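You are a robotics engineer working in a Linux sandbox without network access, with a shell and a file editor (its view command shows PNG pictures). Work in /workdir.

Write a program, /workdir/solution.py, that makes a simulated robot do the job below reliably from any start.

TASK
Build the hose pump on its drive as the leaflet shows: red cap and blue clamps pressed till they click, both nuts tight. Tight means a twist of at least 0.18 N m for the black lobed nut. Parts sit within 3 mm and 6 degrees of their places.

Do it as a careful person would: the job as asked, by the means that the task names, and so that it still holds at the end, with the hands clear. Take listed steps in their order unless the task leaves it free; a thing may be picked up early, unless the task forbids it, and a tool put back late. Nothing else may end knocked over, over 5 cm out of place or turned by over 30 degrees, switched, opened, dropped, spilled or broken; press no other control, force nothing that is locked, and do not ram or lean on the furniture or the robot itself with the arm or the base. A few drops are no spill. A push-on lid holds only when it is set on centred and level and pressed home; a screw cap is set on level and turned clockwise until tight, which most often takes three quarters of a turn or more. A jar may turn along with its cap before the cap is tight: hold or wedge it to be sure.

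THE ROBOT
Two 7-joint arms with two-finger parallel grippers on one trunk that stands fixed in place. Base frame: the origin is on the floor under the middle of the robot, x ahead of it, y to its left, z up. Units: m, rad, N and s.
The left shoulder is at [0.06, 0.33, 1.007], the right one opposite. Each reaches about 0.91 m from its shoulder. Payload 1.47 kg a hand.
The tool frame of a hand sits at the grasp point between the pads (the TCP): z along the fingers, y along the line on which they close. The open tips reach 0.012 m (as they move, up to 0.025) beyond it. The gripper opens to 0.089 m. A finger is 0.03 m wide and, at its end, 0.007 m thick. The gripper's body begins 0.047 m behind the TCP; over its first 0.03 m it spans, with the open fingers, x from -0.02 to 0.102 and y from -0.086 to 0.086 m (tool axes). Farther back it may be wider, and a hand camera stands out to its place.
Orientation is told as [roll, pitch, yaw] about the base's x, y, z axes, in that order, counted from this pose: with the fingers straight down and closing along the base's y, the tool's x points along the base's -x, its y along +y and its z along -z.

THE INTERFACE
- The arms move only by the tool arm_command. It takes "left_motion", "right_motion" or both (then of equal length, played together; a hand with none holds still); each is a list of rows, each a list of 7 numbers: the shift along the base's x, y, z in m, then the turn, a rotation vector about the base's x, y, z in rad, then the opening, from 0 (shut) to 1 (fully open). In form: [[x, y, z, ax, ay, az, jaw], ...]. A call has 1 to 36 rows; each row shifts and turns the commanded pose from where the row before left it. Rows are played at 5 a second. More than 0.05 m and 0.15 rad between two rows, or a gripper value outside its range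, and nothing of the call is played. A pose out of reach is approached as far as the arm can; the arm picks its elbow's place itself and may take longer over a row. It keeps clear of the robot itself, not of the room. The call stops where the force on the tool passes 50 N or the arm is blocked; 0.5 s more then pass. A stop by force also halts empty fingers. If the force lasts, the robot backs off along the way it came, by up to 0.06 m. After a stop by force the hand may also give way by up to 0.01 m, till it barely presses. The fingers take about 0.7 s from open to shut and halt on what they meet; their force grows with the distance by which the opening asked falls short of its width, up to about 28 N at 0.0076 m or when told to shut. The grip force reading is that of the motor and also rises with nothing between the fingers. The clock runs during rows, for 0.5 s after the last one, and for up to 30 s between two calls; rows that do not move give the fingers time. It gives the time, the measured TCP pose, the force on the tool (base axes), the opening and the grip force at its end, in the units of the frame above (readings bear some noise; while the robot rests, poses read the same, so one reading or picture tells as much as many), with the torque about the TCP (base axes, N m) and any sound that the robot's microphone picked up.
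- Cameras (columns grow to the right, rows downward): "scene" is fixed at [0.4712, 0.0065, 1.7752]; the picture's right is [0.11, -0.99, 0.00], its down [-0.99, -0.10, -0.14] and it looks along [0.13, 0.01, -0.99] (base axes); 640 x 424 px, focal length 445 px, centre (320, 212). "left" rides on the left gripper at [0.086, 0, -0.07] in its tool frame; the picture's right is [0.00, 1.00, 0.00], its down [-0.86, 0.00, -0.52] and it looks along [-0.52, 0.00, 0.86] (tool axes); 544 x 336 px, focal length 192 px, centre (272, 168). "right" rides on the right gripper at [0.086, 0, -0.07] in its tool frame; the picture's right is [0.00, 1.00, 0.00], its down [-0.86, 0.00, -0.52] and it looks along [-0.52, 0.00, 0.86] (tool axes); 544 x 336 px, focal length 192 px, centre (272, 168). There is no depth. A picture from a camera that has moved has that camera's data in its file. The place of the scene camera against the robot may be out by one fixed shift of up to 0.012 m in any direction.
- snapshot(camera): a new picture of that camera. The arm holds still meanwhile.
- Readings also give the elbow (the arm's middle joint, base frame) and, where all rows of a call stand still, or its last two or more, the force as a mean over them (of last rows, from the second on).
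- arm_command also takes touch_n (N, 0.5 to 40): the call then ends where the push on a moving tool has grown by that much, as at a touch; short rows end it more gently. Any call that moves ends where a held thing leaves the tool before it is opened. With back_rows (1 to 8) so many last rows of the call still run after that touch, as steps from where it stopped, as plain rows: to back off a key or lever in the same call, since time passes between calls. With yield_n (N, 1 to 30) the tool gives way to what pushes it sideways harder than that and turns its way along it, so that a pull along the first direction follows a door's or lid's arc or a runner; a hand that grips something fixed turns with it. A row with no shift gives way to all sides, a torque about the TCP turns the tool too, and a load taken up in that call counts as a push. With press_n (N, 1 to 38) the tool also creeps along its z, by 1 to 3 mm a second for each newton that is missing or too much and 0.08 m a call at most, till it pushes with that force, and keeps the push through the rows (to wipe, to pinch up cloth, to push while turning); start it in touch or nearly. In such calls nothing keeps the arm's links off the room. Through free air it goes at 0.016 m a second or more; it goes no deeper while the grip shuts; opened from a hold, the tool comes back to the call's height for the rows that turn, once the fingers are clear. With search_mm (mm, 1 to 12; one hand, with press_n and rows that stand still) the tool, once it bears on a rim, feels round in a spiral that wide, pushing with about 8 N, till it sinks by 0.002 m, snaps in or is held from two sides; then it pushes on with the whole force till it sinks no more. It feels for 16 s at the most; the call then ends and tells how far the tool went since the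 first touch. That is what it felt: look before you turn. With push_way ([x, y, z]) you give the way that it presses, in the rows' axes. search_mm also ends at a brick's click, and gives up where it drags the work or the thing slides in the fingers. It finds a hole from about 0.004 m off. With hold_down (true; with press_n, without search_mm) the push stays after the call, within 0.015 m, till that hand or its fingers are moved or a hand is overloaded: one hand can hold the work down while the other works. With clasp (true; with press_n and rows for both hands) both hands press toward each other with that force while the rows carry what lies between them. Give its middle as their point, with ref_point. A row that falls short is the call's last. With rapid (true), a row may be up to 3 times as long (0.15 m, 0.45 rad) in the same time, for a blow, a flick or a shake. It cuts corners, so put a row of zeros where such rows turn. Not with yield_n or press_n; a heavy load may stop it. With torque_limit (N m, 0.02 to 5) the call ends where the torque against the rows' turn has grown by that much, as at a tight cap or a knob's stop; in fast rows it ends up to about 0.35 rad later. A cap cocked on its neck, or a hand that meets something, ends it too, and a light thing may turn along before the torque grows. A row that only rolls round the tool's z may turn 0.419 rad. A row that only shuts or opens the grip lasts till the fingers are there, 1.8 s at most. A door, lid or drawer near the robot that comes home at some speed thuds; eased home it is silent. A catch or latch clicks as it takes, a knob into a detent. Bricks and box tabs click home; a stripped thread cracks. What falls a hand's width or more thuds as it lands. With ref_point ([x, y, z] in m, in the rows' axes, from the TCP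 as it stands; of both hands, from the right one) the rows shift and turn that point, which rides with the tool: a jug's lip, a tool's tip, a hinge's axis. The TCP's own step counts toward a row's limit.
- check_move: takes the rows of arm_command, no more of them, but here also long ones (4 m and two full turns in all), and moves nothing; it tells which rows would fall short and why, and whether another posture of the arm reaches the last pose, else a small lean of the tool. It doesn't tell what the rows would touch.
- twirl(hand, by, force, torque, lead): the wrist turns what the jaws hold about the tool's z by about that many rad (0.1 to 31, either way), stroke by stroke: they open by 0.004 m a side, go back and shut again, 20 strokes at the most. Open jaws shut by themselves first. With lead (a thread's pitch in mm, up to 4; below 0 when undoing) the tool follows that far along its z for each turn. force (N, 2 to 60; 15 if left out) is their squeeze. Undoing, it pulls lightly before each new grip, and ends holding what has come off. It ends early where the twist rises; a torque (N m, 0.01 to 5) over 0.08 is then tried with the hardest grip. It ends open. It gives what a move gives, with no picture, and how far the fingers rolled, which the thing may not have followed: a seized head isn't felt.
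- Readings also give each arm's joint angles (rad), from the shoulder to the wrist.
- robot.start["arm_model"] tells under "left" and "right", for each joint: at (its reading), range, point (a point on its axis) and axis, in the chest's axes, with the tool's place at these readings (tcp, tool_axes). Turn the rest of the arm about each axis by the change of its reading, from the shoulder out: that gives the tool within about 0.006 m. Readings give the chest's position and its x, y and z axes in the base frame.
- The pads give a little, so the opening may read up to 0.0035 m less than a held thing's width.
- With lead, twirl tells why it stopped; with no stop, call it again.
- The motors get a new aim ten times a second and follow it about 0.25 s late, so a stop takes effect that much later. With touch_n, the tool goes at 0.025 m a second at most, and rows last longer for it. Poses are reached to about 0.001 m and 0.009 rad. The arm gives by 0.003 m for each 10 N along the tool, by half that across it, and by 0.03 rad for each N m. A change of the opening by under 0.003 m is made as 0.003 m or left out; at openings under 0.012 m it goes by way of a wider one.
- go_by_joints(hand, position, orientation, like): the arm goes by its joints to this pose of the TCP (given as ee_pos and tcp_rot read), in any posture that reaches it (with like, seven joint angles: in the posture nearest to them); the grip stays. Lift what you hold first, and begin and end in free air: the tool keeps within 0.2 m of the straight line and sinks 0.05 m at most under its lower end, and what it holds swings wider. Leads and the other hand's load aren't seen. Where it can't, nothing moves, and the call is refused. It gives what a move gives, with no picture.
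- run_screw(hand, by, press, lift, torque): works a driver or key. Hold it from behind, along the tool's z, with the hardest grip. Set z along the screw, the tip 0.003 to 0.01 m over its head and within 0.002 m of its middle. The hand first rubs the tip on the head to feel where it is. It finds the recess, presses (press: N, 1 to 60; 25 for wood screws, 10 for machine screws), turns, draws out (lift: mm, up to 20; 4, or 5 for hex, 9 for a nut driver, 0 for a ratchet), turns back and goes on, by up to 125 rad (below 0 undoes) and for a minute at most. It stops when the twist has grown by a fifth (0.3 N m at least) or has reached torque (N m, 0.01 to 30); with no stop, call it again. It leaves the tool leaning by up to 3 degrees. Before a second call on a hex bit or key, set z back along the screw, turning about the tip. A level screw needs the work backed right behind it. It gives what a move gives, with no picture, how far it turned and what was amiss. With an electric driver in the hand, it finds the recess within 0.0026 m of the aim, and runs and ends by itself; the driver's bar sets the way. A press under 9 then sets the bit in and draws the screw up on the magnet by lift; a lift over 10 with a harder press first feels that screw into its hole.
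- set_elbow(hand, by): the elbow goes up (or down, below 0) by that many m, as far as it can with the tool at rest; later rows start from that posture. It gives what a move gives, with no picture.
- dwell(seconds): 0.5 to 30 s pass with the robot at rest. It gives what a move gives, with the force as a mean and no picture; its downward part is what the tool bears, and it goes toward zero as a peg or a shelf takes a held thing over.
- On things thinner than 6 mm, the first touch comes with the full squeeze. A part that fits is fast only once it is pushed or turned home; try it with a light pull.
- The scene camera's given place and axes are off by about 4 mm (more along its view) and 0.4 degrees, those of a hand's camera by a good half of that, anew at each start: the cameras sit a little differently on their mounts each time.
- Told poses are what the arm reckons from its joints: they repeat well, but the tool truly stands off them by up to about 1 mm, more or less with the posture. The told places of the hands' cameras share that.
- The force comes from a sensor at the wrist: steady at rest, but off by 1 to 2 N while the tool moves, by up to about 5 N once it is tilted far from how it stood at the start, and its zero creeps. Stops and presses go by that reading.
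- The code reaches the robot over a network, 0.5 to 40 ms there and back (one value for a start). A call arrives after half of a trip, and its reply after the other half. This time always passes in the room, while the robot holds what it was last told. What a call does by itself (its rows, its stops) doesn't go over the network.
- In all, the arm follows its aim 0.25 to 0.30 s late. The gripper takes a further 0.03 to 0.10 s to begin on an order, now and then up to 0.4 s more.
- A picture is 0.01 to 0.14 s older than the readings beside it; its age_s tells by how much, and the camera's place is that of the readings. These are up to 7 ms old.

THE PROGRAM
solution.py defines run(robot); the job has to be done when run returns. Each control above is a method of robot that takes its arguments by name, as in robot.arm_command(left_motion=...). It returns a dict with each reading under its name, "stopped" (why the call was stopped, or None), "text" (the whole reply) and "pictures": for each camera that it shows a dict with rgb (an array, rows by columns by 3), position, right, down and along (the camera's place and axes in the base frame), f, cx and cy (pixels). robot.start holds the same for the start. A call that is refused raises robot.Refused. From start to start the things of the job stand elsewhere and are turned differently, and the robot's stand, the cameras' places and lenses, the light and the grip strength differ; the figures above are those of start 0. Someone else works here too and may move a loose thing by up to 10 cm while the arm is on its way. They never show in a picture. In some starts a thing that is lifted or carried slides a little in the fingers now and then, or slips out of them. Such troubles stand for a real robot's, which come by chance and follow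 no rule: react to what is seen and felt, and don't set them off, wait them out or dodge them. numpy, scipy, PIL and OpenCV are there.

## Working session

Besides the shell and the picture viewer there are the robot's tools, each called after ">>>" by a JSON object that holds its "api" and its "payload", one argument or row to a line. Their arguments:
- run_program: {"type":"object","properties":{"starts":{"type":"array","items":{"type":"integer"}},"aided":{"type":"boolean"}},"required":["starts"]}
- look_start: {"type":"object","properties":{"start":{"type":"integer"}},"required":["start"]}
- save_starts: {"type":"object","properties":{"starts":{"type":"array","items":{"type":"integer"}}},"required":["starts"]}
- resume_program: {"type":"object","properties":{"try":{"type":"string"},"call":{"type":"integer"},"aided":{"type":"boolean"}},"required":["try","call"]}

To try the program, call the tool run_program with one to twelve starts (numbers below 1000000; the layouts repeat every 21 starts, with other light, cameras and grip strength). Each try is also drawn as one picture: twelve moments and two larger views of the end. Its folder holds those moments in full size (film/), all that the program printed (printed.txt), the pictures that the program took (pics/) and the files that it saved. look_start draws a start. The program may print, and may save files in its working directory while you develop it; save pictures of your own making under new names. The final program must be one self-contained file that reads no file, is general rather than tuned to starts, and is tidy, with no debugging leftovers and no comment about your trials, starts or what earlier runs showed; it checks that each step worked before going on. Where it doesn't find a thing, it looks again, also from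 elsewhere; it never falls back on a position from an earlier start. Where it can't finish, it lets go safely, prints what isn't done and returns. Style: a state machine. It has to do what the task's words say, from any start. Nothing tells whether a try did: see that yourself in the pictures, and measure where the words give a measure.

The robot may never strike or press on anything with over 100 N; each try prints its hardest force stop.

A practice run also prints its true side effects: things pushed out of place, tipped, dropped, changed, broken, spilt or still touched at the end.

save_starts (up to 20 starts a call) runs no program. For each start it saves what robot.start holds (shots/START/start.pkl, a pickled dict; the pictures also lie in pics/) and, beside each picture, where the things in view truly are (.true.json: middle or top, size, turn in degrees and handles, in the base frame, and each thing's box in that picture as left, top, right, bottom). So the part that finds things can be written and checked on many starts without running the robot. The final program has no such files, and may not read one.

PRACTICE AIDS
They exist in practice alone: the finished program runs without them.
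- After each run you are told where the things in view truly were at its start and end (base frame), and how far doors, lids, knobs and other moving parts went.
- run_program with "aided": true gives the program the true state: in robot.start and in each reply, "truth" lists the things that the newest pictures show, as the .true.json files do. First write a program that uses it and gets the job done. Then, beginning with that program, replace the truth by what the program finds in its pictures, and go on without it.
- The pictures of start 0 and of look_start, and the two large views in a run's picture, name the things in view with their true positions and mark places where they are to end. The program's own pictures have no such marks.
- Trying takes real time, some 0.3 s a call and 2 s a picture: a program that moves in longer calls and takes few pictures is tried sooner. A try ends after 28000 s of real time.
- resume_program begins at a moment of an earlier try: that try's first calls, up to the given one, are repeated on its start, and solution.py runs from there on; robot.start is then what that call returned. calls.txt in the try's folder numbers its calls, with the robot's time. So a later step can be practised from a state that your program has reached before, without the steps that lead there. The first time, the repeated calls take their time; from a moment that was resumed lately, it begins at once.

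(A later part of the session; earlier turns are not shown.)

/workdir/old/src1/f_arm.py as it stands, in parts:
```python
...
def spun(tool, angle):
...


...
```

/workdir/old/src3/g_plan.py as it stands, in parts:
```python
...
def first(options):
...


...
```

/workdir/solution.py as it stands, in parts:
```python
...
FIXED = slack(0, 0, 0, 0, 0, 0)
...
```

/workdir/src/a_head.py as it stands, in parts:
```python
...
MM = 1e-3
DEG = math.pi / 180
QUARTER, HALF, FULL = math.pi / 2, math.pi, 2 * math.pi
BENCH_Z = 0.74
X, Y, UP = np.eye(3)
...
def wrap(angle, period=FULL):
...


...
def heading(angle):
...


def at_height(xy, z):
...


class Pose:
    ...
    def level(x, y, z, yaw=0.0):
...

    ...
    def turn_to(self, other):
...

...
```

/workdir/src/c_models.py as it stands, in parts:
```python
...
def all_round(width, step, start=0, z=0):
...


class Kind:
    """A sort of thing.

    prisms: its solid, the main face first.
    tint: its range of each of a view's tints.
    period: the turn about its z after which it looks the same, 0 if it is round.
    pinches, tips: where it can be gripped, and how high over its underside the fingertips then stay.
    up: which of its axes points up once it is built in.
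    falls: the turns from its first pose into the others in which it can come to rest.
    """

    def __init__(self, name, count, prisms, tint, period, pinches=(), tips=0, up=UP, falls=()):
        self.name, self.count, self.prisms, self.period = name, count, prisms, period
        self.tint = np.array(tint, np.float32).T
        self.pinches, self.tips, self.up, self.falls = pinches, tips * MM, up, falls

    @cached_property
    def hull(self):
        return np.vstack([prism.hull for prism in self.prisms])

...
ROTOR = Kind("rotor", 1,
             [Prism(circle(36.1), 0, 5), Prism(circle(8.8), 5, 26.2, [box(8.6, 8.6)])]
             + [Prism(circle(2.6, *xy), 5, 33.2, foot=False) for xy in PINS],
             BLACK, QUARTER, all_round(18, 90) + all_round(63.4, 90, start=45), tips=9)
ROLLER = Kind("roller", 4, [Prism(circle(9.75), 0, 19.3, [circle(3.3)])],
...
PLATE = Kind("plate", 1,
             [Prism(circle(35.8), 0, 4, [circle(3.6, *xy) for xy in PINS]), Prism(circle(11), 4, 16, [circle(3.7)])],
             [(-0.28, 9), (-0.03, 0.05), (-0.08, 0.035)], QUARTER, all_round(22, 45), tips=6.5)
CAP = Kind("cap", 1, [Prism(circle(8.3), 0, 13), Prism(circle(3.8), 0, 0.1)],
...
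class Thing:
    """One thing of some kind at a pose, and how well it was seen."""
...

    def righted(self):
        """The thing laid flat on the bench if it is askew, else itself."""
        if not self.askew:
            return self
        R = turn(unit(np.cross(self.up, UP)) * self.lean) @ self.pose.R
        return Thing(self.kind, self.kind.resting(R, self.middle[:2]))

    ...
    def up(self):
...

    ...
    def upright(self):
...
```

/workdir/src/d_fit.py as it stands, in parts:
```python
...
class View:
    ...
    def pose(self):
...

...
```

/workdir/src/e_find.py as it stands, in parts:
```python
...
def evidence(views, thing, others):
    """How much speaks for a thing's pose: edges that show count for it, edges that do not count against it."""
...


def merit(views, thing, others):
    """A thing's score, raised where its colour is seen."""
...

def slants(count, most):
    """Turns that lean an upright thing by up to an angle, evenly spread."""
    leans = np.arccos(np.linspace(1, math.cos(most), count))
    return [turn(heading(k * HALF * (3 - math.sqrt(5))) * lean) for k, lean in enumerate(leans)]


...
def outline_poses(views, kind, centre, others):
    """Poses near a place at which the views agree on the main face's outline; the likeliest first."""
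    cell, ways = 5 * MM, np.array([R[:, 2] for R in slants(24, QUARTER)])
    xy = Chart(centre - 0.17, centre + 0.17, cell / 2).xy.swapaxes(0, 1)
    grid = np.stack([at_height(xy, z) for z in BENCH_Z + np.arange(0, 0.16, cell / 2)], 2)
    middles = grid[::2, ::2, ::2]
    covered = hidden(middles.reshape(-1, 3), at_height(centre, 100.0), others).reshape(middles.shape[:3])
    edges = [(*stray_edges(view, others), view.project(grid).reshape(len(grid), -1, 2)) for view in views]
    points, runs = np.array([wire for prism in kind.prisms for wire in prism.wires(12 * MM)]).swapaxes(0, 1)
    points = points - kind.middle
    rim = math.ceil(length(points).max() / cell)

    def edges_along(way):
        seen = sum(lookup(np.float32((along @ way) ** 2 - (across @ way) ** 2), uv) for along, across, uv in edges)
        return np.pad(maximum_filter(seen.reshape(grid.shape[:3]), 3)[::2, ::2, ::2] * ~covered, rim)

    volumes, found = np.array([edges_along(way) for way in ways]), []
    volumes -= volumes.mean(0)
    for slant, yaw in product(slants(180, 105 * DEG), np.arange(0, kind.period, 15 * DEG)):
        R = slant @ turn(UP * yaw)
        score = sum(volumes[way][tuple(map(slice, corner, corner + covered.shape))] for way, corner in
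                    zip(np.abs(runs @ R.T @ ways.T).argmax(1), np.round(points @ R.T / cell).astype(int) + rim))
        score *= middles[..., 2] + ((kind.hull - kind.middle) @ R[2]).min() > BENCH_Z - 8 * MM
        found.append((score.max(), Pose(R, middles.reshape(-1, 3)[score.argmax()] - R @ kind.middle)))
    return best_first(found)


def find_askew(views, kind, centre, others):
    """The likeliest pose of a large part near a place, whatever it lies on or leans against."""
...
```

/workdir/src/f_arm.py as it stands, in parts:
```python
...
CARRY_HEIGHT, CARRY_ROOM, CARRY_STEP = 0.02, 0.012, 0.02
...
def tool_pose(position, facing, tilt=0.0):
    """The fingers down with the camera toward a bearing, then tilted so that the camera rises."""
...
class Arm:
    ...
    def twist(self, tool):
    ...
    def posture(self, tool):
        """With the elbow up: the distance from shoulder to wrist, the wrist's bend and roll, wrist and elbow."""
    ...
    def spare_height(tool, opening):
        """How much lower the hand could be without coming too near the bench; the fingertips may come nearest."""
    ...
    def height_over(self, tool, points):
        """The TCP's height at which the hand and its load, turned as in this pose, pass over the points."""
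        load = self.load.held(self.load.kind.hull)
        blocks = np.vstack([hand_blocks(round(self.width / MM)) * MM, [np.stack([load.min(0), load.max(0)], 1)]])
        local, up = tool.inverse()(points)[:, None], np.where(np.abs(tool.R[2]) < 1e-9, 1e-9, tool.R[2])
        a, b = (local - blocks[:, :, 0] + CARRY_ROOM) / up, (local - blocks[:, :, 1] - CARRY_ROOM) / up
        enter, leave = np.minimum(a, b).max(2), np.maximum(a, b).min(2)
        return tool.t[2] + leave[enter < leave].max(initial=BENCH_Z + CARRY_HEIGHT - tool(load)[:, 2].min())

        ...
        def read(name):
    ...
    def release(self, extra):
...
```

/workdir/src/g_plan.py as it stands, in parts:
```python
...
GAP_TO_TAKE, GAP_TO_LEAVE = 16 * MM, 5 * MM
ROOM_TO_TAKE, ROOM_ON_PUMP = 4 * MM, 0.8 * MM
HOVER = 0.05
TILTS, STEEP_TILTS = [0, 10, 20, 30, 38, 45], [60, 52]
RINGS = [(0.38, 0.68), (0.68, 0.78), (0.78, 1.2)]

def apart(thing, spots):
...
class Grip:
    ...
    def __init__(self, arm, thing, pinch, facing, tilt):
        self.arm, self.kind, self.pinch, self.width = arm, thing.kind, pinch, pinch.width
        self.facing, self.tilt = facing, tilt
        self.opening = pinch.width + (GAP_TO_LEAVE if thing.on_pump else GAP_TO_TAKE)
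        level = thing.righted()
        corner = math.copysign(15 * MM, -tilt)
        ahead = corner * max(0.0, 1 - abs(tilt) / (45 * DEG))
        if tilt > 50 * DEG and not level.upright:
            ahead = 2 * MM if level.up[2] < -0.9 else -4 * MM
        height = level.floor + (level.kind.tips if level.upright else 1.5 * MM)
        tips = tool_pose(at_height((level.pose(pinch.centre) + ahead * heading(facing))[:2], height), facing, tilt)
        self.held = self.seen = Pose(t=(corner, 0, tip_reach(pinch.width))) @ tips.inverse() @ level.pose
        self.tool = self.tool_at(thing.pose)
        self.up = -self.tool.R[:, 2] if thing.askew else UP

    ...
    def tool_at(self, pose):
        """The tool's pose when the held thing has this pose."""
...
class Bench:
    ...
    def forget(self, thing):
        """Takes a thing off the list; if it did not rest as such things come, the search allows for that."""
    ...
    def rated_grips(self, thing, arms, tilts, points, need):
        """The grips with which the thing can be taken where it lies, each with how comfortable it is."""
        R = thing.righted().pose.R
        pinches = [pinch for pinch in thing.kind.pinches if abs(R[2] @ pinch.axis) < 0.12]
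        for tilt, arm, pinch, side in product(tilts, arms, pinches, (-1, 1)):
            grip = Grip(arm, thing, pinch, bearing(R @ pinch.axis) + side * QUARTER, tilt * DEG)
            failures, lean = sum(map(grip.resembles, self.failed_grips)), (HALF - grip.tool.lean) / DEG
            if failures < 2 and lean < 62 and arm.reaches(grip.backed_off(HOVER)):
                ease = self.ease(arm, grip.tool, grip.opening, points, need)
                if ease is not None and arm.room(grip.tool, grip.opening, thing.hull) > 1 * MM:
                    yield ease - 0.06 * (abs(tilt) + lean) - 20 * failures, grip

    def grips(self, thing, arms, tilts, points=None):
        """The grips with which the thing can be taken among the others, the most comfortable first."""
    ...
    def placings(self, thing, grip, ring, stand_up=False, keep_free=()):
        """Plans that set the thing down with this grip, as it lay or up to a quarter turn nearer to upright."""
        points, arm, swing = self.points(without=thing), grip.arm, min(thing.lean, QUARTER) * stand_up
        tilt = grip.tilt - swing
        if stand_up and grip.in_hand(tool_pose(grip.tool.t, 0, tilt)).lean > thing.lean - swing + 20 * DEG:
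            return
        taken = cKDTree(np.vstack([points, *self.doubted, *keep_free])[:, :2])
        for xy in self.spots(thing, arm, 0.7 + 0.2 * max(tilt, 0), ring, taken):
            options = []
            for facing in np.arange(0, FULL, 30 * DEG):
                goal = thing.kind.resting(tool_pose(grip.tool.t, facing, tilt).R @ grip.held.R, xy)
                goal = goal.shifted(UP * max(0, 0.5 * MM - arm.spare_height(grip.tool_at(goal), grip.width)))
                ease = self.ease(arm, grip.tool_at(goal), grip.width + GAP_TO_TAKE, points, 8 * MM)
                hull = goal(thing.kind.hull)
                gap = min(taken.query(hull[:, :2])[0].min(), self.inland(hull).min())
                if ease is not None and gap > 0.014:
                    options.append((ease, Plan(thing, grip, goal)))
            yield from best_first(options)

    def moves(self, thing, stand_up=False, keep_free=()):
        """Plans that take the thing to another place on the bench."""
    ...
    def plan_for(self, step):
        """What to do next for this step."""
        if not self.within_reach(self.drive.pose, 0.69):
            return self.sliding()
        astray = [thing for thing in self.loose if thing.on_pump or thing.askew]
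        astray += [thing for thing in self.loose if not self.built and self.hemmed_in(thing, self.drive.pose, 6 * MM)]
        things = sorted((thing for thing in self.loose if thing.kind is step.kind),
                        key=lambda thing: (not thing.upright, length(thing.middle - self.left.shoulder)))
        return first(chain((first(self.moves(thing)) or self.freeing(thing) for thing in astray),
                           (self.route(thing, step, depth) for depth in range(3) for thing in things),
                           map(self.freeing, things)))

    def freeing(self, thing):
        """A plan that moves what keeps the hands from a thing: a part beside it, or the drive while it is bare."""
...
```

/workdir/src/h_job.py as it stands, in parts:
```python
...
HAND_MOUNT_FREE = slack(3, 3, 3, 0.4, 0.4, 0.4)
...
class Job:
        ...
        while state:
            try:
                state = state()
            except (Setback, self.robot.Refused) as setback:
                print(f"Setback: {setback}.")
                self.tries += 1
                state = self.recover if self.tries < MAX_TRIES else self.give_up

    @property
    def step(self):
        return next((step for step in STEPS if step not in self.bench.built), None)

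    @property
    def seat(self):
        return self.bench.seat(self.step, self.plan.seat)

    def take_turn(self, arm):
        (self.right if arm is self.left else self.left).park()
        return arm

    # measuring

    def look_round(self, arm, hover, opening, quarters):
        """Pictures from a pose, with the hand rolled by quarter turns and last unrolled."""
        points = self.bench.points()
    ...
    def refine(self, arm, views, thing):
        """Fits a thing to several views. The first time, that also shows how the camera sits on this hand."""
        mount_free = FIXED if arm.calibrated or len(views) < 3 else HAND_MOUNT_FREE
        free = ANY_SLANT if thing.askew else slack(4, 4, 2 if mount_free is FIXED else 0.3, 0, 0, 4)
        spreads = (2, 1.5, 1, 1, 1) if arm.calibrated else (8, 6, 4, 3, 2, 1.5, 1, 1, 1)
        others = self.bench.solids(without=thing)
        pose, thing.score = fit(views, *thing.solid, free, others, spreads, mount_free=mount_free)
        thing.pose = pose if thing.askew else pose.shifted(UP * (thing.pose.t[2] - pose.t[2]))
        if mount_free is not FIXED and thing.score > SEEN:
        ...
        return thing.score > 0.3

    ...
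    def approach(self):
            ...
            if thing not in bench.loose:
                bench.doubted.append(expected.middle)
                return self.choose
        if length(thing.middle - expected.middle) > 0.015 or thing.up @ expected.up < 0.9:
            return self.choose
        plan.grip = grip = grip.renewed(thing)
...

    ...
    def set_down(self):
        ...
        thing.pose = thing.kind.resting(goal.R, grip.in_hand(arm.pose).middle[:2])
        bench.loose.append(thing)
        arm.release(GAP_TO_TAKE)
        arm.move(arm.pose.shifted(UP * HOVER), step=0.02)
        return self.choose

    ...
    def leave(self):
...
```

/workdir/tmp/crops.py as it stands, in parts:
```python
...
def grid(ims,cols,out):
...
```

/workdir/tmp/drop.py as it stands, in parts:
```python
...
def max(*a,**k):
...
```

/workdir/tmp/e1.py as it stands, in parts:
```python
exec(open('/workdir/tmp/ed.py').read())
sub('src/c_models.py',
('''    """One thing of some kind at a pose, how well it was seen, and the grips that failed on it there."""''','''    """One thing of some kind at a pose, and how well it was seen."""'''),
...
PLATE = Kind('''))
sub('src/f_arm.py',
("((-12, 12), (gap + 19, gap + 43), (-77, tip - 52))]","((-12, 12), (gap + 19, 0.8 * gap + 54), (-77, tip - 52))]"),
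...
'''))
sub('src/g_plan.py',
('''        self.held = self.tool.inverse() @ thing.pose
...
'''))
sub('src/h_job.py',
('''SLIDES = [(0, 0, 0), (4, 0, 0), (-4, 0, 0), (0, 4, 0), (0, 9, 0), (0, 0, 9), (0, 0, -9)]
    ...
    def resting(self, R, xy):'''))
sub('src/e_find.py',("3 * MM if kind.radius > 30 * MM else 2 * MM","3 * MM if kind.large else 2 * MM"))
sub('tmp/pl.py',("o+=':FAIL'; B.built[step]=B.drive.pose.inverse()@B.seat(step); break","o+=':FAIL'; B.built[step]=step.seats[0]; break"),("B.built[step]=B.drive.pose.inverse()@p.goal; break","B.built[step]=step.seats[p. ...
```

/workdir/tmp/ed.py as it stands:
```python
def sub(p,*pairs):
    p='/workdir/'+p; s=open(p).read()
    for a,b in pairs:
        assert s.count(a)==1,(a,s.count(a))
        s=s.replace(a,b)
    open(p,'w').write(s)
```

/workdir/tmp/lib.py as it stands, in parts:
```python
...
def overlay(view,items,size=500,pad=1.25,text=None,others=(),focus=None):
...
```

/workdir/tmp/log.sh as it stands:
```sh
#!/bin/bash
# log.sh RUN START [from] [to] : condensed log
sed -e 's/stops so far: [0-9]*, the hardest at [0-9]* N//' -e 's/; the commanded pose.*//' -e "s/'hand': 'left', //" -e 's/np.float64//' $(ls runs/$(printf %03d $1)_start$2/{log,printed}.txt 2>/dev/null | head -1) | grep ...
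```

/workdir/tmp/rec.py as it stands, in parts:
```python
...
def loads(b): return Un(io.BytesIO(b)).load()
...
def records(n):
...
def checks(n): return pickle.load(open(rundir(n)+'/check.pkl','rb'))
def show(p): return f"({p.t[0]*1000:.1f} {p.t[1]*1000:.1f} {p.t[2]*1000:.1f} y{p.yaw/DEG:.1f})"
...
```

```bash
cd /workdir && python - <<'E'
exec(open('tmp/ed.py').read())
sub('src/c_models.py',
('''    falls: the turns from its first pose into the others in which it can come to rest.
    """

    def __init__(self, name, count, prisms, tint, period, pinches=(), tips=0, up=UP, falls=()):''',
'''    falls: for a small part, the turns from its first pose into the others in which it can come to rest.
    rim: for a large part, where it can be gripped when it lies on its back.
    """

    def __init__(self, name, count, prisms, tint, period, pinches=(), tips=0, up=UP, falls=(), rim=()):'''),
("self.pinches, self.tips, self.up, self.falls = pinches, tips * MM, up, falls","self.pinches, self.tips, self.up, self.falls, self.rim = pinches, tips * MM, up, falls, rim"),
("BLACK, QUARTER, all_round(18, 90) + all_round(63.4, 90, start=45), tips=9)","BLACK, QUARTER, all_round(18, 90) + all_round(63.4, 90, start=45), tips=9,\n             rim=all_round(72.2, 12, z=2.5))"),
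("QUARTER, all_round(22, 45), tips=6.5)","QUARTER, all_round(22, 45), tips=6.5,\n             rim=all_round(71.6, 12, z=2))"),
('''    def righted(self):
        """The thing laid flat on the bench if it is askew, else itself."""
        if not self.askew:
            return self
''','''    @property
    def on_its_back(self):
        return self.askew and self.lean > 100 * DEG

    def righted(self):
        """The thing laid flat on the bench if it only leans or rests on something, else itself."""
        if self.on_its_back or not self.askew:
            return self
'''),
('''    @property
    def face(self):''','''    def spin_toward(self, pose):
        """Of the poses in which it looks the same, takes the nearest to this one."""
        angle, period = self.pose.turn_to(pose) @ self.pose.R[:, 2], self.kind.period
        self.pose = spun(self.pose, angle - (wrap(angle, period) if period else 0))

    @property
    def face(self):'''))
sub('src/e_find.py',
("    for slant, yaw in product(slants(180, 105 * DEG), np.arange(0, kind.period, 15 * DEG)):",
 "    for slant, yaw in product(slants(HALF if kind.rim else 100 * DEG, 12 * DEG), np.arange(0, kind.period, 15 * DEG)):"),
('''def slants(count, most):
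    """Turns that lean an upright thing by up to an angle, evenly spread."""
    leans = np.arccos(np.linspace(1, math.cos(most), count))''',
'''def slants(most, step):
    """Turns that lean an upright thing by up to an angle, evenly spread about a step apart."""
    leans = np.arccos(np.linspace(1, math.cos(most), round(FULL * (1 - math.cos(most)) / step ** 2)))'''),
("slants(24, QUARTER)","slants(QUARTER, 29 * DEG)"))
sub('src/g_plan.py',
('''        height = level.floor + (level.kind.tips if level.upright else 1.5 * MM)
        tips = tool_pose(at_height((level.pose(pinch.centre) + ahead * heading(facing))[:2], height), facing, tilt)
''','''        centre = level.pose(pinch.centre)
        height = level.floor + level.kind.tips if level.upright else max(level.floor + 1.5 * MM, centre[2] - 15 * MM)
        tips = tool_pose(at_height((centre + ahead * heading(facing))[:2], height), facing, tilt)
'''),
('''        R = thing.righted().pose.R
        pinches = [pinch for pinch in thing.kind.pinches if abs(R[2] @ pinch.axis) < 0.12]
''','''        R, pinches = thing.righted().pose.R, thing.kind.rim if thing.on_its_back else thing.kind.pinches
        pinches = [pinch for pinch in pinches if abs(R[2] @ pinch.axis) < 0.12]
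'''),
('''        """Plans that set the thing down with this grip, as it lay or up to a quarter turn nearer to upright."""
        points, arm, swing = self.points(without=thing), grip.arm, min(thing.lean, QUARTER) * stand_up
        tilt = grip.tilt - swing
''','''        """Plans that set the thing down with this grip, as it lay or as much nearer to upright as the hand can."""
        points, arm = self.points(without=thing), grip.arm
        swing = min(thing.lean, 115 * DEG if thing.on_its_back else QUARTER) * stand_up
        tilt = grip.tilt - swing
'''),
("(first(self.moves(thing)) or self.freeing(thing) for thing in astray)","(first(self.moves(thing, thing.on_its_back)) or self.freeing(thing) for thing in astray)"))
sub('src/f_arm.py',
('''        return tool.t[2] + leave[enter < leave].max(initial=BENCH_Z + CARRY_HEIGHT - tool(load)[:, 2].min())''',
'''        spare = min(tool(load)[:, 2].min() - BENCH_Z - CARRY_HEIGHT, self.spare_height(tool, self.width) - CARRY_ROOM)
        return tool.t[2] + leave[enter < leave].max(initial=-spare)'''))
sub('src/h_job.py',
('''                bench.doubted.append(expected.middle)
                return self.choose
''','''                bench.doubted.append(expected.middle)
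                return self.choose
            thing.spin_toward(expected.pose)
'''),
('''        bench.loose.append(thing)
        arm.release(GAP_TO_TAKE)''','''        bench.loose.append(thing)
        if thing.askew:
            bench.forget(thing)
        arm.release(GAP_TO_TAKE)'''))
E
cat > tmp/t58.py <<'E'
exec(open('/workdir/tmp/rec.py').read())
print(len(slants(QUARTER,29*DEG)),len(slants(HALF,12*DEG)),len(slants(100*DEG,12*DEG)))
for s,kind in ((204,ROTOR),(206,PLATE),(211,PLATE)):
    R=records((47,s)); C=checks((47,s))
    idx=[i for i,r in enumerate(R) if r['state']=='retrace' and r['step'].kind is kind]
    groups=np.split(np.array(idx),np.where(np.diff(idx)>1)[0]+1)
    g=groups[0]
    views=[R[i]['view'] for i in g]; others=[t.solid for t in R[g[0]]['things']]
    t0=time.time(); t=find_askew(views,kind,R[g[0]]['tool'].t[:2],others); h=t.hull
    print(s,len(views),np.round((h.min(0)+h.max(0))*500),round(t.lean/DEG),f'score {t.score:.2f} merit {merit(views,t,others):.2f} ev {evidence(views,t,others):.0f}',round(time.time()-t0))
    call=R[g[-1]]['call']
    i=[i for i,(n,name,b) in enumerate(C) if name=='choose' and n>=call][0]
    B=loads(C[i][2]).bench; B.loose=[x for x in B.loose if x.kind is not kind]+[t]
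    for gr in B.grips(t,B.arms,STEEP_TILTS)[:4]: print('  ',gr.arm.name,round(gr.tilt/DEG),gr.width,round(gr.arm.twist(gr.tool)/DEG),np.round(gr.held(gr.pinch.centre)*1000))
    p=B.plan_for(R[g[0]]['step']); print(p and (p.thing.kind.name,show(p.goal),round(Thing(kind,p.goal).lean/DEG),Thing(kind,p.goal).floor,p.grip.tilt/DEG,p.grip.arm.twist(p.grip.tool_at(p.goal))/DEG,p.grip.arm.posture(p.grip.tool_at(p.goal))[:3]))
    print([ (j,n,name) for j,(n,name,b) in enumerate(C) if name=='retrace'])
    grid([overlay(v,[t.solid],size=336,others=others) for v in views],4,f'/workdir/tmp/v{s}.png')
E
python tmp/t58.py
```

```text
25 286 168
204 4 [585. 249. 774.] 115 score 0.75 merit 1.22 ev 138 14
   right 52 0.0722 -33 [-1. -0. 12.]
   right 60 0.0722 -34 [-0. -0. 14.]
   right 60 0.0722 -28 [-0. -0. 14.]
   left 60 0.0722 28 [-0. -0. 14.]
('rotor', '(579.9 130.0 810.0 y179.1)', 0, np.float64(0.8099590659691117), 52.0, 137.91457070087012, (np.float64(0.4995439991597943), 0.7542177728041991, -0.9889849206134427))
[(2, 9, 'retrace'), (12, 30, 'retrace'), (26, 64, 'retrace')]
206 4 [655. 421. 750.] 180 score 0.86 merit 1.45 ev 204 12
   left 52 0.0716 -68 [-6.  0.  9.]
   left 52 0.0716 -56 [-6.  0.  9.]
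   left 52 0.0716 -80 [-6. -0.  9.]
   left 52 0.0716 -44 [-6. -0.  9.]
('plate', '(603.7 433.6 817.8 y77.4)', 65, np.float64(0.7854287401046461), 52.0, 138.6108298932228, (np.float64(0.3802275321257506), 0.8352506218160283, -0.7171866989536344))
[(2, 9, 'retrace'), (17, 43, 'retrace'), (61, 211, 'retrace'), (70, 236, 'retrace'), (79, 253, 'retrace'), (88, 270, 'retrace'), (97, 286, 'retrace'), (106, 303, 'retrace')]
211 4 [630. 256. 750.] 180 score 0.90 merit 1.49 ev 238 11
   left 52 0.0716 -70 [-6. -0.  9.]
   left 52 0.0716 -57 [-6.  0.  9.]
   left 52 0.0716 -82 [-6. -0.  9.]
   left 52 0.0716 -45 [-6. -0.  9.]
('plate', '(613.7 283.7 817.8 y112.1)', 65, np.float64(0.7853019658591666), 52.0, 154.3789798472138, (np.float64(0.36185232878006973), 0.6178423213807841, -0.559036908970879))
[(2, 9, 'retrace'), (21, 57, 'retrace'), (77, 274, 'retrace'), (86, 299, 'retrace'), (95, 316, 'retrace'), (104, 333, 'retrace'), (113, 349, 'retrace'), (122, 366, 'retrace')]
```

```bash
cd /workdir && python - <<'E'
exec(open('tmp/ed.py').read())
sub('src/g_plan.py',
("            ahead = 2 * MM if level.up[2] < -0.9 else -4 * MM","            ahead = 2 * MM if level.up[2] < -0.9 or level.on_its_back else -4 * MM"),
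("        swing = min(thing.lean, 115 * DEG if thing.on_its_back else QUARTER) * stand_up",
 "        swing = min(thing.lean, max(QUARTER, thing.lean - TOPPLES) if thing.on_its_back else QUARTER) * stand_up"),
("HOVER = 0.05\n","HOVER = 0.05\nTOPPLES = 70 * DEG\n"))
E
python tmp/t58.py | grep -v "^  "; cat tmp/x1.py > tmp/x7.py; python tmp/build.py --extra tmp/x1.py --resume 47:206 61 --stop "job.tries>20 or len(job.bench.built)>5"
```

```text
25 286 168
204 4 [585. 249. 774.] 115 score 0.75 merit 1.22 ev 138 16
('rotor', '(579.7 130.1 797.7 y149.6)', 1, np.float64(0.7972063055535109), 59.99999999999999, 108.28471333534655, (np.float64(0.581690142111647), 1.2257327358361605, -1.1798633344645344))
[(2, 9, 'retrace'), (12, 30, 'retrace'), (26, 64, 'retrace')]
206 4 [655. 421. 750.] 180 score 0.86 merit 1.45 ev 204 11
('plate', '(603.5 433.8 808.3 y74.1)', 70, np.float64(0.7746853043033095), 52.0, 138.58855432989245, (np.float64(0.3837456682615175), 0.7448705653762768, -0.8061344067732934))
[(2, 9, 'retrace'), (17, 43, 'retrace'), (61, 211, 'retrace'), (70, 236, 'retrace'), (79, 253, 'retrace'), (88, 270, 'retrace'), (97, 286, 'retrace'), (106, 303, 'retrace')]
211 4 [630. 256. 750.] 180 score 0.90 merit 1.49 ev 238 11
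('plate', '(613.5 283.8 808.4 y105.5)', 71, np.float64(0.7746792213954714), 52.0, 154.3648136535232, (np.float64(0.3707076705537527), 0.5116964362019583, -0.6479195180047829))
[(2, 9, 'retrace'), (21, 57, 'retrace'), (77, 274, 'retrace'), (86, 299, 'retrace'), (95, 316, 'retrace'), (104, 333, 'retrace'), (113, 349, 'retrace'), (122, 366, 'retrace')]
try 047_start206 call 211 retrace
2173 lines
```

>>> {"api": "resume_program", "payload": {
  "try": "047_start206",
  "call": 211,
  "aided": true
}}

```text
start 206: the program ran to its end; ended at 434 s after 8 calls; force stops 0; side effects: none; picture: runs/048_start206/film.png
truly, at the start (base frame, m): pump drive middle [0.687, 0.193, 0.796], turned 165.0 degrees; cream pump track middle [0.781, 0.417, 0.758], turned -127.0 degrees; black pump rotor middle [0.49, 0.236, 0.756], turned -151.0 degrees; orange roller middle [0.637, 0.008, 0.75], turned 143.0 degrees; orange roller middle [0.561, 0.153, 0.75], turned 95.0 degrees; orange roller middle [0.453, -0.085, 0.75], turned 66.0 degrees; orange roller middle [0.489, -0.217, 0.75], turned 12.0 degrees; silver rotor plate middle [0.588, 0.464, 0.749], turned 120.0 degrees; clear pump cover middle [0.775, -0.181, 0.754], turned 94.0 degrees; blue tube clamp middle [0.655, -0.087, 0.746], turned 84.0 degrees; black lobed nut middle [0.461, 0.073, 0.748], turned 178.0 degrees; blue tube clamp middle [0.614, 0.069, 0.746], turned -34.0 degrees; black lobed nut middle [0.582, -0.176, 0.748], turned -111.0 degrees; red rotor cap middle [0.806, 0.073, 0.747], turned 78.0 degrees
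truly, at the end (base frame, m): pump drive middle [0.666, 0.224, 0.796], turned 163.0 degrees; cream pump track middle [0.781, 0.417, 0.758], turned -127.0 degrees; black pump rotor middle [0.665, 0.22, 0.816], turned -103.0 degrees; orange roller middle [0.681, 0.195, 0.815], turned 123.0 degrees; orange roller middle [0.65, 0.244, 0.815], turned 147.0 degrees; orange roller middle [0.641, 0.205, 0.815], turned 121.0 degrees; orange roller middle [0.69, 0.235, 0.815], turned 115.0 degrees; silver rotor plate middle [0.655, 0.421, 0.748], turned 175.0 degrees; clear pump cover middle [0.775, -0.181, 0.754], turned 94.0 degrees; blue tube clamp middle [0.655, -0.087, 0.746], turned 84.0 degrees; black lobed nut middle [0.461, 0.073, 0.748], turned 178.0 degrees; blue tube clamp middle [0.614, 0.069, 0.746], turned -34.0 degrees; black lobed nut middle [0.582, -0.176, 0.748], turned -111.0 degrees; red rotor cap middle [0.806, 0.073, 0.747], turned 78.0 degrees; pump leaflet middle [0.966, 0.093, 0.873], turned -96.0 degrees
AttributeError: 'dict' object has no attribute 'mount'
calls 219 sim 434.1 real 22
```

```bash
cd /workdir && python - <<'E'
exec(open('tmp/ed.py').read())
sub('src/g_plan.py',
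("        swing = min(thing.lean, max(QUARTER, thing.lean - TOPPLES) if thing.on_its_back else QUARTER) * stand_up",
 "        swing = stand_up * (min(thing.lean - 45 * DEG, 110 * DEG) if thing.on_its_back else min(thing.lean, QUARTER))"),
("HOVER = 0.05\nTOPPLES = 70 * DEG\n","HOVER = 0.05\n"),
('''        """Plans that set the thing down with this grip, as it lay or as much nearer to upright as the hand can."""
''','''        """Plans that set the thing down with this grip, as it lay or nearer to upright.

        A large part that lies on its back is swung round till it stands on its rim and tips over by itself.
        """
'''))
E
python tmp/build.py --extra tmp/x1.py --resume 47:206 59 --stop "job.tries>20 or len(job.bench.built)>5"
```

```text
try 047_start206 call 204 survey
2175 lines
```

>>> {"api": "resume_program", "payload": {
  "try": "047_start206",
  "call": 204,
  "aided": true
}}

```text
start 206: the program ran to its end; ended at 578 s after 72 calls; force stops 0; side effects: none; picture: runs/049_start206/film.png
truly, at the start (base frame, m): pump drive middle [0.687, 0.193, 0.796], turned 165.0 degrees; cream pump track middle [0.781, 0.417, 0.758], turned -127.0 degrees; black pump rotor middle [0.49, 0.236, 0.756], turned -151.0 degrees; orange roller middle [0.637, 0.008, 0.75], turned 143.0 degrees; orange roller middle [0.561, 0.153, 0.75], turned 95.0 degrees; orange roller middle [0.453, -0.085, 0.75], turned 66.0 degrees; orange roller middle [0.489, -0.217, 0.75], turned 12.0 degrees; silver rotor plate middle [0.588, 0.464, 0.749], turned 120.0 degrees; clear pump cover middle [0.775, -0.181, 0.754], turned 94.0 degrees; blue tube clamp middle [0.655, -0.087, 0.746], turned 84.0 degrees; black lobed nut middle [0.461, 0.073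, 0.748], turned 178.0 degrees; blue tube clamp middle [0.614, 0.069, 0.746], turned -34.0 degrees; black lobed nut middle [0.582, -0.176, 0.748], turned -111.0 degrees; red rotor cap middle [0.806, 0.073, 0.747], turned 78.0 degrees
truly, at the end (base frame, m): pump drive middle [0.666, 0.224, 0.796], turned 163.0 degrees; cream pump track middle [0.781, 0.417, 0.758], turned -127.0 degrees; black pump rotor middle [0.665, 0.22, 0.816], turned -105.0 degrees; orange roller middle [0.68, 0.195, 0.815], turned 120.0 degrees; orange roller middle [0.64, 0.206, 0.815], turned 119.0 degrees; orange roller middle [0.69, 0.234, 0.815], turned 113.0 degrees; silver rotor plate middle [0.665, 0.22, 0.834], turned 74.0 degrees; clear pump cover middle [0.775, -0.181, 0.754], turned 94.0 degrees; blue tube clamp middle [0.655, -0.087, 0.746], turned 84.0 degrees; black lobed nut middle [0.461, 0.073, 0.748], turned 178.0 degrees; blue tube clamp middle [0.614, 0.069, 0.746], turned -34.0 degrees; black lobed nut middle [0.582, -0.176, 0.748], turned -111.0 degrees; red rotor cap middle [0.806, 0.073, 0.747], turned 78.0 degrees; pump leaflet middle [0.966, 0.093, 0.873], turned -96.0 degrees

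calls 276 sim 577.7 real 165
```

```bash
cd /workdir && bash tmp/log.sh 49 206 | cut -c1-170; python - <<'E'
exec(open('/workdir/tmp/rec.py').read())
print([(j,n,name) for j,(n,name,b) in enumerate(checks((47,204))) if name=='survey'])
E
python tmp/build.py --extra tmp/x1.py --resume 47:204 24 --stop "job.tries>20 or len(job.bench.built)>0"
```

```text
#0 call 204 t=0 survey 
#1 call 207 t=410 measure_drive 
#2 call 211 t=420 retrace 
      askew plate TAKEN [655. 421. 749.] lean 180 merit 1.44 15s TRUE[ 0.  -0.3 -1.5] tilt 180
#3 call 219 t=434 take_stock 
#4 call 219 t=434 search 
#6 call 219 t=434 approach plate (655.0 421.3 757.4 y-5.4) left tilt 52 twist -68 -> (603.5 433.7 809.0 y-105.9)
   [221] 461s l set_elbow {'by': 0.16311547573493357} p=[633.2 458.1 915.6] F=[-0.5 -1.  -0.2] Tz=0.11 w=88.8 
      refine (654.1 421.1 756.9 y-5.3) 0.79 TRUE[ 0.9 -0.  -1.1] tilt 180
#7 call 226 t=466 grasp 
   [228] 470s l 10 {'touch_n': 6} p=[652.7 423.6 766.2] F=[-0.4 -0.8  0.3] Tz=0.09 w=88.8 
      noted [ 0.61  0.09 -0.62] [ 0.15 -0.57 -0.29] elbow short 16 [-0.86  0.83  0.54  1.78  0.83  0.73 -2.19]
#8 call 230 t=472 set_down 
      RELIEF 10
      hold  [-0.32  0.05  0.61] [-0.24  0.83  0.48] TRUE[-4.8 -0.2  4.7] tilt 70
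   [235] 489s l 15 {'touch_n': 3} p=[594.7 438.7 804.7] F=[-0.4 -0.6 -0.6] Tz=0.09 w=71.5 
#10 call 237 t=492 survey 
#11 call 240 t=501 measure_drive 
#12 call 244 t=511 retrace 
      askew plate TAKEN [568. 453. 750.] lean 0 merit 1.41 13s TRUE[ 0.4 -0.4 -0.7] tilt 0
#13 call 252 t=524 take_stock 
#14 call 252 t=524 search 
#16 call 252 t=524 approach plate (568.8 455.6 740.0 y95.4) left tilt 0 twist -8 -> seat
      refine (567.7 453.1 740.0 y95.5) 0.85 TRUE[ 0.4 -0.1  1. ] tilt 0
#17 call 256 t=546 grasp 
   [258] 550s l 10 {'touch_n': 6} p=[567.6 453.  771.7] F=[-0.5 -0.5  0.3] Tz=-0.01 w=38.1 
      noted [-0.19  0.18 -1.67] [0.24 0.13 0.05] elbow short 40 
#18 call 260 t=552 align 
      hold  [ 0.8   0.1  -0.73] [ 0.19  0.09 -0.1 ] TRUE[ 0.1 -0.7 -0.6] tilt 0
   [266] 561s l 1 {'touch_n': 6} p=[665.2 220.2 890.4] F=[-0.5 -0.7  0.1] Tz=-0.01 w=22.1 
      hold  [ 0.18 -0.01 -0.09] [ 0.07 -0.18 -0.08] TRUE[-0.3 -0.8 -0.2] tilt 0
      rotor [[-0.17  0.25  0.  ] [0.   0.   3.34]]
      hold  [ 0.11 -0.01 -0.18] [-0.01  0.28  0.38] TRUE[-0.8 -0.8 -0. ] tilt 0
#19 call 271 t=566 insert 
   [272] 571s l 21 {'touch_n': 5} p=[664.8 220.6 857.4] F=[ 0.3 -1.1  1.1] Tz=0.00 w=22.1 TOUCH 21
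      off seat [[0.34 0.24 0.69] [-0.3  -0.14 -0.33]]
      seated True [[0.27 0.01 1.96] [ 0.17 -0.28  0.63]] 0.59 height 0.2 TRUE[-0.  0.  0.] tilt 0
#20 call 275 t=573 leave 
[(0, 0, 'survey'), (10, 21, 'survey'), (24, 58, 'survey')]
try 047_start204 call 58 survey
2175 lines
```

>>> {"api": "resume_program", "payload": {
  "try": "047_start204",
  "call": 58,
  "aided": true
}}

```text
start 204: the program ran to its end; ended at 320 s after 75 calls; force stops 0; side effects: none; picture: runs/050_start204/film.png
truly, at the start (base frame, m): pump drive middle [0.701, 0.22, 0.796], turned -90.0 degrees; cream pump track middle [0.785, 0.445, 0.758], turned 4.0 degrees; black pump rotor middle [0.562, 0.332, 0.756], turned -1.0 degrees; orange roller middle [0.812, 0.225, 0.75], turned 175.0 degrees; orange roller middle [0.631, -0.191, 0.75], turned -156.0 degrees; orange roller middle [0.532, -0.095, 0.75], turned 2.0 degrees; orange roller middle [0.564, 0.218, 0.75], turned -23.0 degrees; silver rotor plate middle [0.635, 0.51, 0.749], turned 75.0 degrees; clear pump cover middle [0.776, -0.009, 0.754], turned 151.0 degrees; blue tube clamp middle [0.557, 0.061, 0.746], turned 152.0 degrees; black lobed nut middle [0.526, -0.044, 0.748], turned -176.0 degrees; blue tube clamp middle [0.585, -0.07, 0.746], turned 142.0 degrees; black lobed nut middle [0.7, 0.105, 0.748], turned 43.0 degrees; red rotor cap middle [0.527, 0.176, 0.747], turned -87.0 degrees
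truly, at the end (base frame, m): pump drive middle [0.701, 0.22, 0.796], turned -90.0 degrees; cream pump track middle [0.785, 0.445, 0.758], turned 4.0 degrees; black pump rotor middle [0.705, 0.22, 0.816], turned 90.0 degrees; orange roller middle [0.641, 0.01, 0.75], turned 60.0 degrees; orange roller middle [0.631, -0.191, 0.75], turned -156.0 degrees; orange roller middle [0.532, -0.095, 0.75], turned 2.0 degrees; orange roller middle [0.564, 0.218, 0.75], turned -23.0 degrees; silver rotor plate middle [0.635, 0.51, 0.749], turned 75.0 degrees; clear pump cover middle [0.776, -0.009, 0.754], turned 151.0 degrees; blue tube clamp middle [0.557, 0.061, 0.746], turned 152.0 degrees; black lobed nut middle [0.526, -0.044, 0.748], turned -176.0 degrees; blue tube clamp middle [0.585, -0.07, 0.746], turned 142.0 degrees; black lobed nut middle [0.7, 0.105, 0.748], turned 43.0 degrees; red rotor cap middle [0.527, 0.176, 0.747], turned -87.0 degrees; pump leaflet middle [1.025, 0.156, 0.873], turned -95.0 degrees

calls 133 sim 319.6 real 155
```

```bash
cd /workdir && bash tmp/log.sh 50 204 | cut -c1-170
```

```text
#0 call 58 t=0 survey 
#1 call 60 t=136 measure_drive 
#2 call 64 t=146 retrace 
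      askew rotor TAKEN [584. 245. 768.] lean 115 merit 1.18 14s TRUE[-0.7 -2.9 -5.9] tilt 115
#3 call 72 t=159 take_stock 
#4 call 72 t=159 search 
#6 call 72 t=159 approach rotor (597.9 249.6 775.0 y106.8) right tilt 60 twist -31 -> (569.8 135.8 765.5 y-120.1)
   [75] 191s r set_elbow {'hand': 'right', 'by': 0.10968270213633624} p=[549.7 234.6 915.3] F=[ 0.2 -0.2  0.7] Tz=0.00 w=88.7 
      refine (601.1 250.3 771.4 y107.0) 0.41 TRUE[-3.4 -3.6 -2.5] tilt 115
      mount [[ 0.17  2.33 -1.7 ] [ 1.36 -0.06 -0.05]]
#7 call 82 t=200 grasp 
   [84] 203s r set_elbow {'hand': 'right', 'by': 0.06322446884394761} p=[560.6 237.4 798.3] F=[ 0.4 -0.3  0.4] Tz=0.01 w=88.7 
   [85] 206s r 11 {'touch_n': 6} p=[592.8 247.7 776.8] F=[ 0.  -0.3  0.2] Tz=0.01 w=88.7 
      noted [-2.95  0.02  0.95] [ 0.16 -0.46  0.85] elbow short 12 [-1.99 -1.11  2.71  1.24 -1.47  0.31  2.15]
#8 call 87 t=207 set_down 
      RELIEF 20
      hold SLID [-2.5  -0.24 -0.81] [-0.25  4.34  0.39] TRUE[-5.8 -0.8 -8.5] tilt 48
   [92] 223s r 16 {'touch_n': 3} p=[566.7 137.5 768.9] F=[-0.1  0.  -0.1] Tz=-0.01 w=71.6 
#10 call 94 t=226 survey 
#11 call 98 t=238 measure_drive 
#12 call 102 t=249 retrace 
      askew rotor TAKEN [573. 137. 756.] lean 0 merit 1.22 14s TRUE[ 0.3  0.5 -0. ] tilt 0
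#13 call 110 t=263 take_stock 
#14 call 110 t=263 search 
#16 call 110 t=263 approach rotor (572.7 136.9 740.0 y10.7) left tilt 0 twist 31 -> seat
      refine (573.1 138.0 740.0 y11.0) 0.69 TRUE[-0.1  0.  -0.6] tilt 0
#17 call 114 t=287 grasp 
   [116] 292s l 10 {'touch_n': 6} p=[572.5 137.8 773.1] F=[0.5 0.4 0.2] Tz=0.00 w=33.6 
      noted [ 0.16  0.02 -0.54] [0.04 0.11 0.12] elbow short 36 
#18 call 118 t=293 align 
      hold  [0.11 0.11 0.07] [ 0.26 -0.36 -0.09] TRUE[-0.2  0.1  0.3] tilt 0
   [124] 302s l 1 {'touch_n': 6} p=[703.4 219.8 892.2] F=[ 0.1  0.5 -0.8] Tz=-0.01 w=18.0 
      hold  [0.08 0.01 0.02] [ 0.04 -0.1  -0.13] TRUE[-1.2 -0.7  0.3] tilt 1
      hold  [-0.04 -0.   -0.  ] [0.   0.04 0.04] TRUE[-0.5 -0.4 -0.1] tilt 0
#19 call 129 t=306 insert 
   [130] 313s l 31 {'touch_n': 5} p=[704.5 219.7 833.3] F=[-1.1  0.9  3.4] Tz=0.01 w=18.0 
      off seat [[ 0.7  -0.21  0.11] [ 0.11  0.2  -0.34]]
      seated True [[ 0.62 -0.08  0.73] [ 0.01  0.25 -0.45]] 0.57 height 0.1 TRUE[ 0.1  0.2 -0.6] tilt 0
#20 call 132 t=315 leave 
```

```bash
cd /workdir && python - <<'E'
exec(open('tmp/ed.py').read())
sub('src/h_job.py',
("        mount_free = FIXED if arm.calibrated or len(views) < 3 else HAND_MOUNT_FREE","        mount_free = FIXED if arm.calibrated or thing.askew or len(views) < 3 else HAND_MOUNT_FREE"))
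E
python tmp/build.py --final && python tmp/tidy.py; cp tmp/final_043.py solution.py; (timeout 560 python tmp/mc.py j 0 30 > tmp/o1.txt 2>&1 &  timeout 560 python tmp/mc.py r 0 24 > tmp/o2.txt 2>&1; wait); cat tmp/o1.txt tmp/o2.txt
```

```text
1974 lines
j bad 0 of 30
r 13 13 0 0.0 rotor:FAIL roller:FAIL roller:FAIL roller:FAIL roller:FAIL plate:FAIL cap:FAIL clamp:FAIL clamp:FAIL track:FAIL cover:FAIL nut:FAIL nut:FAIL
r bad 1 of 24
```

```bash
cd /workdir && python tmp/build.py --final && python tmp/tidy.py && cp solution.py tmp/final_051.py && mkdir -p old/src11 && cp src/*.py old/src11/
```

```text
1974 lines
```

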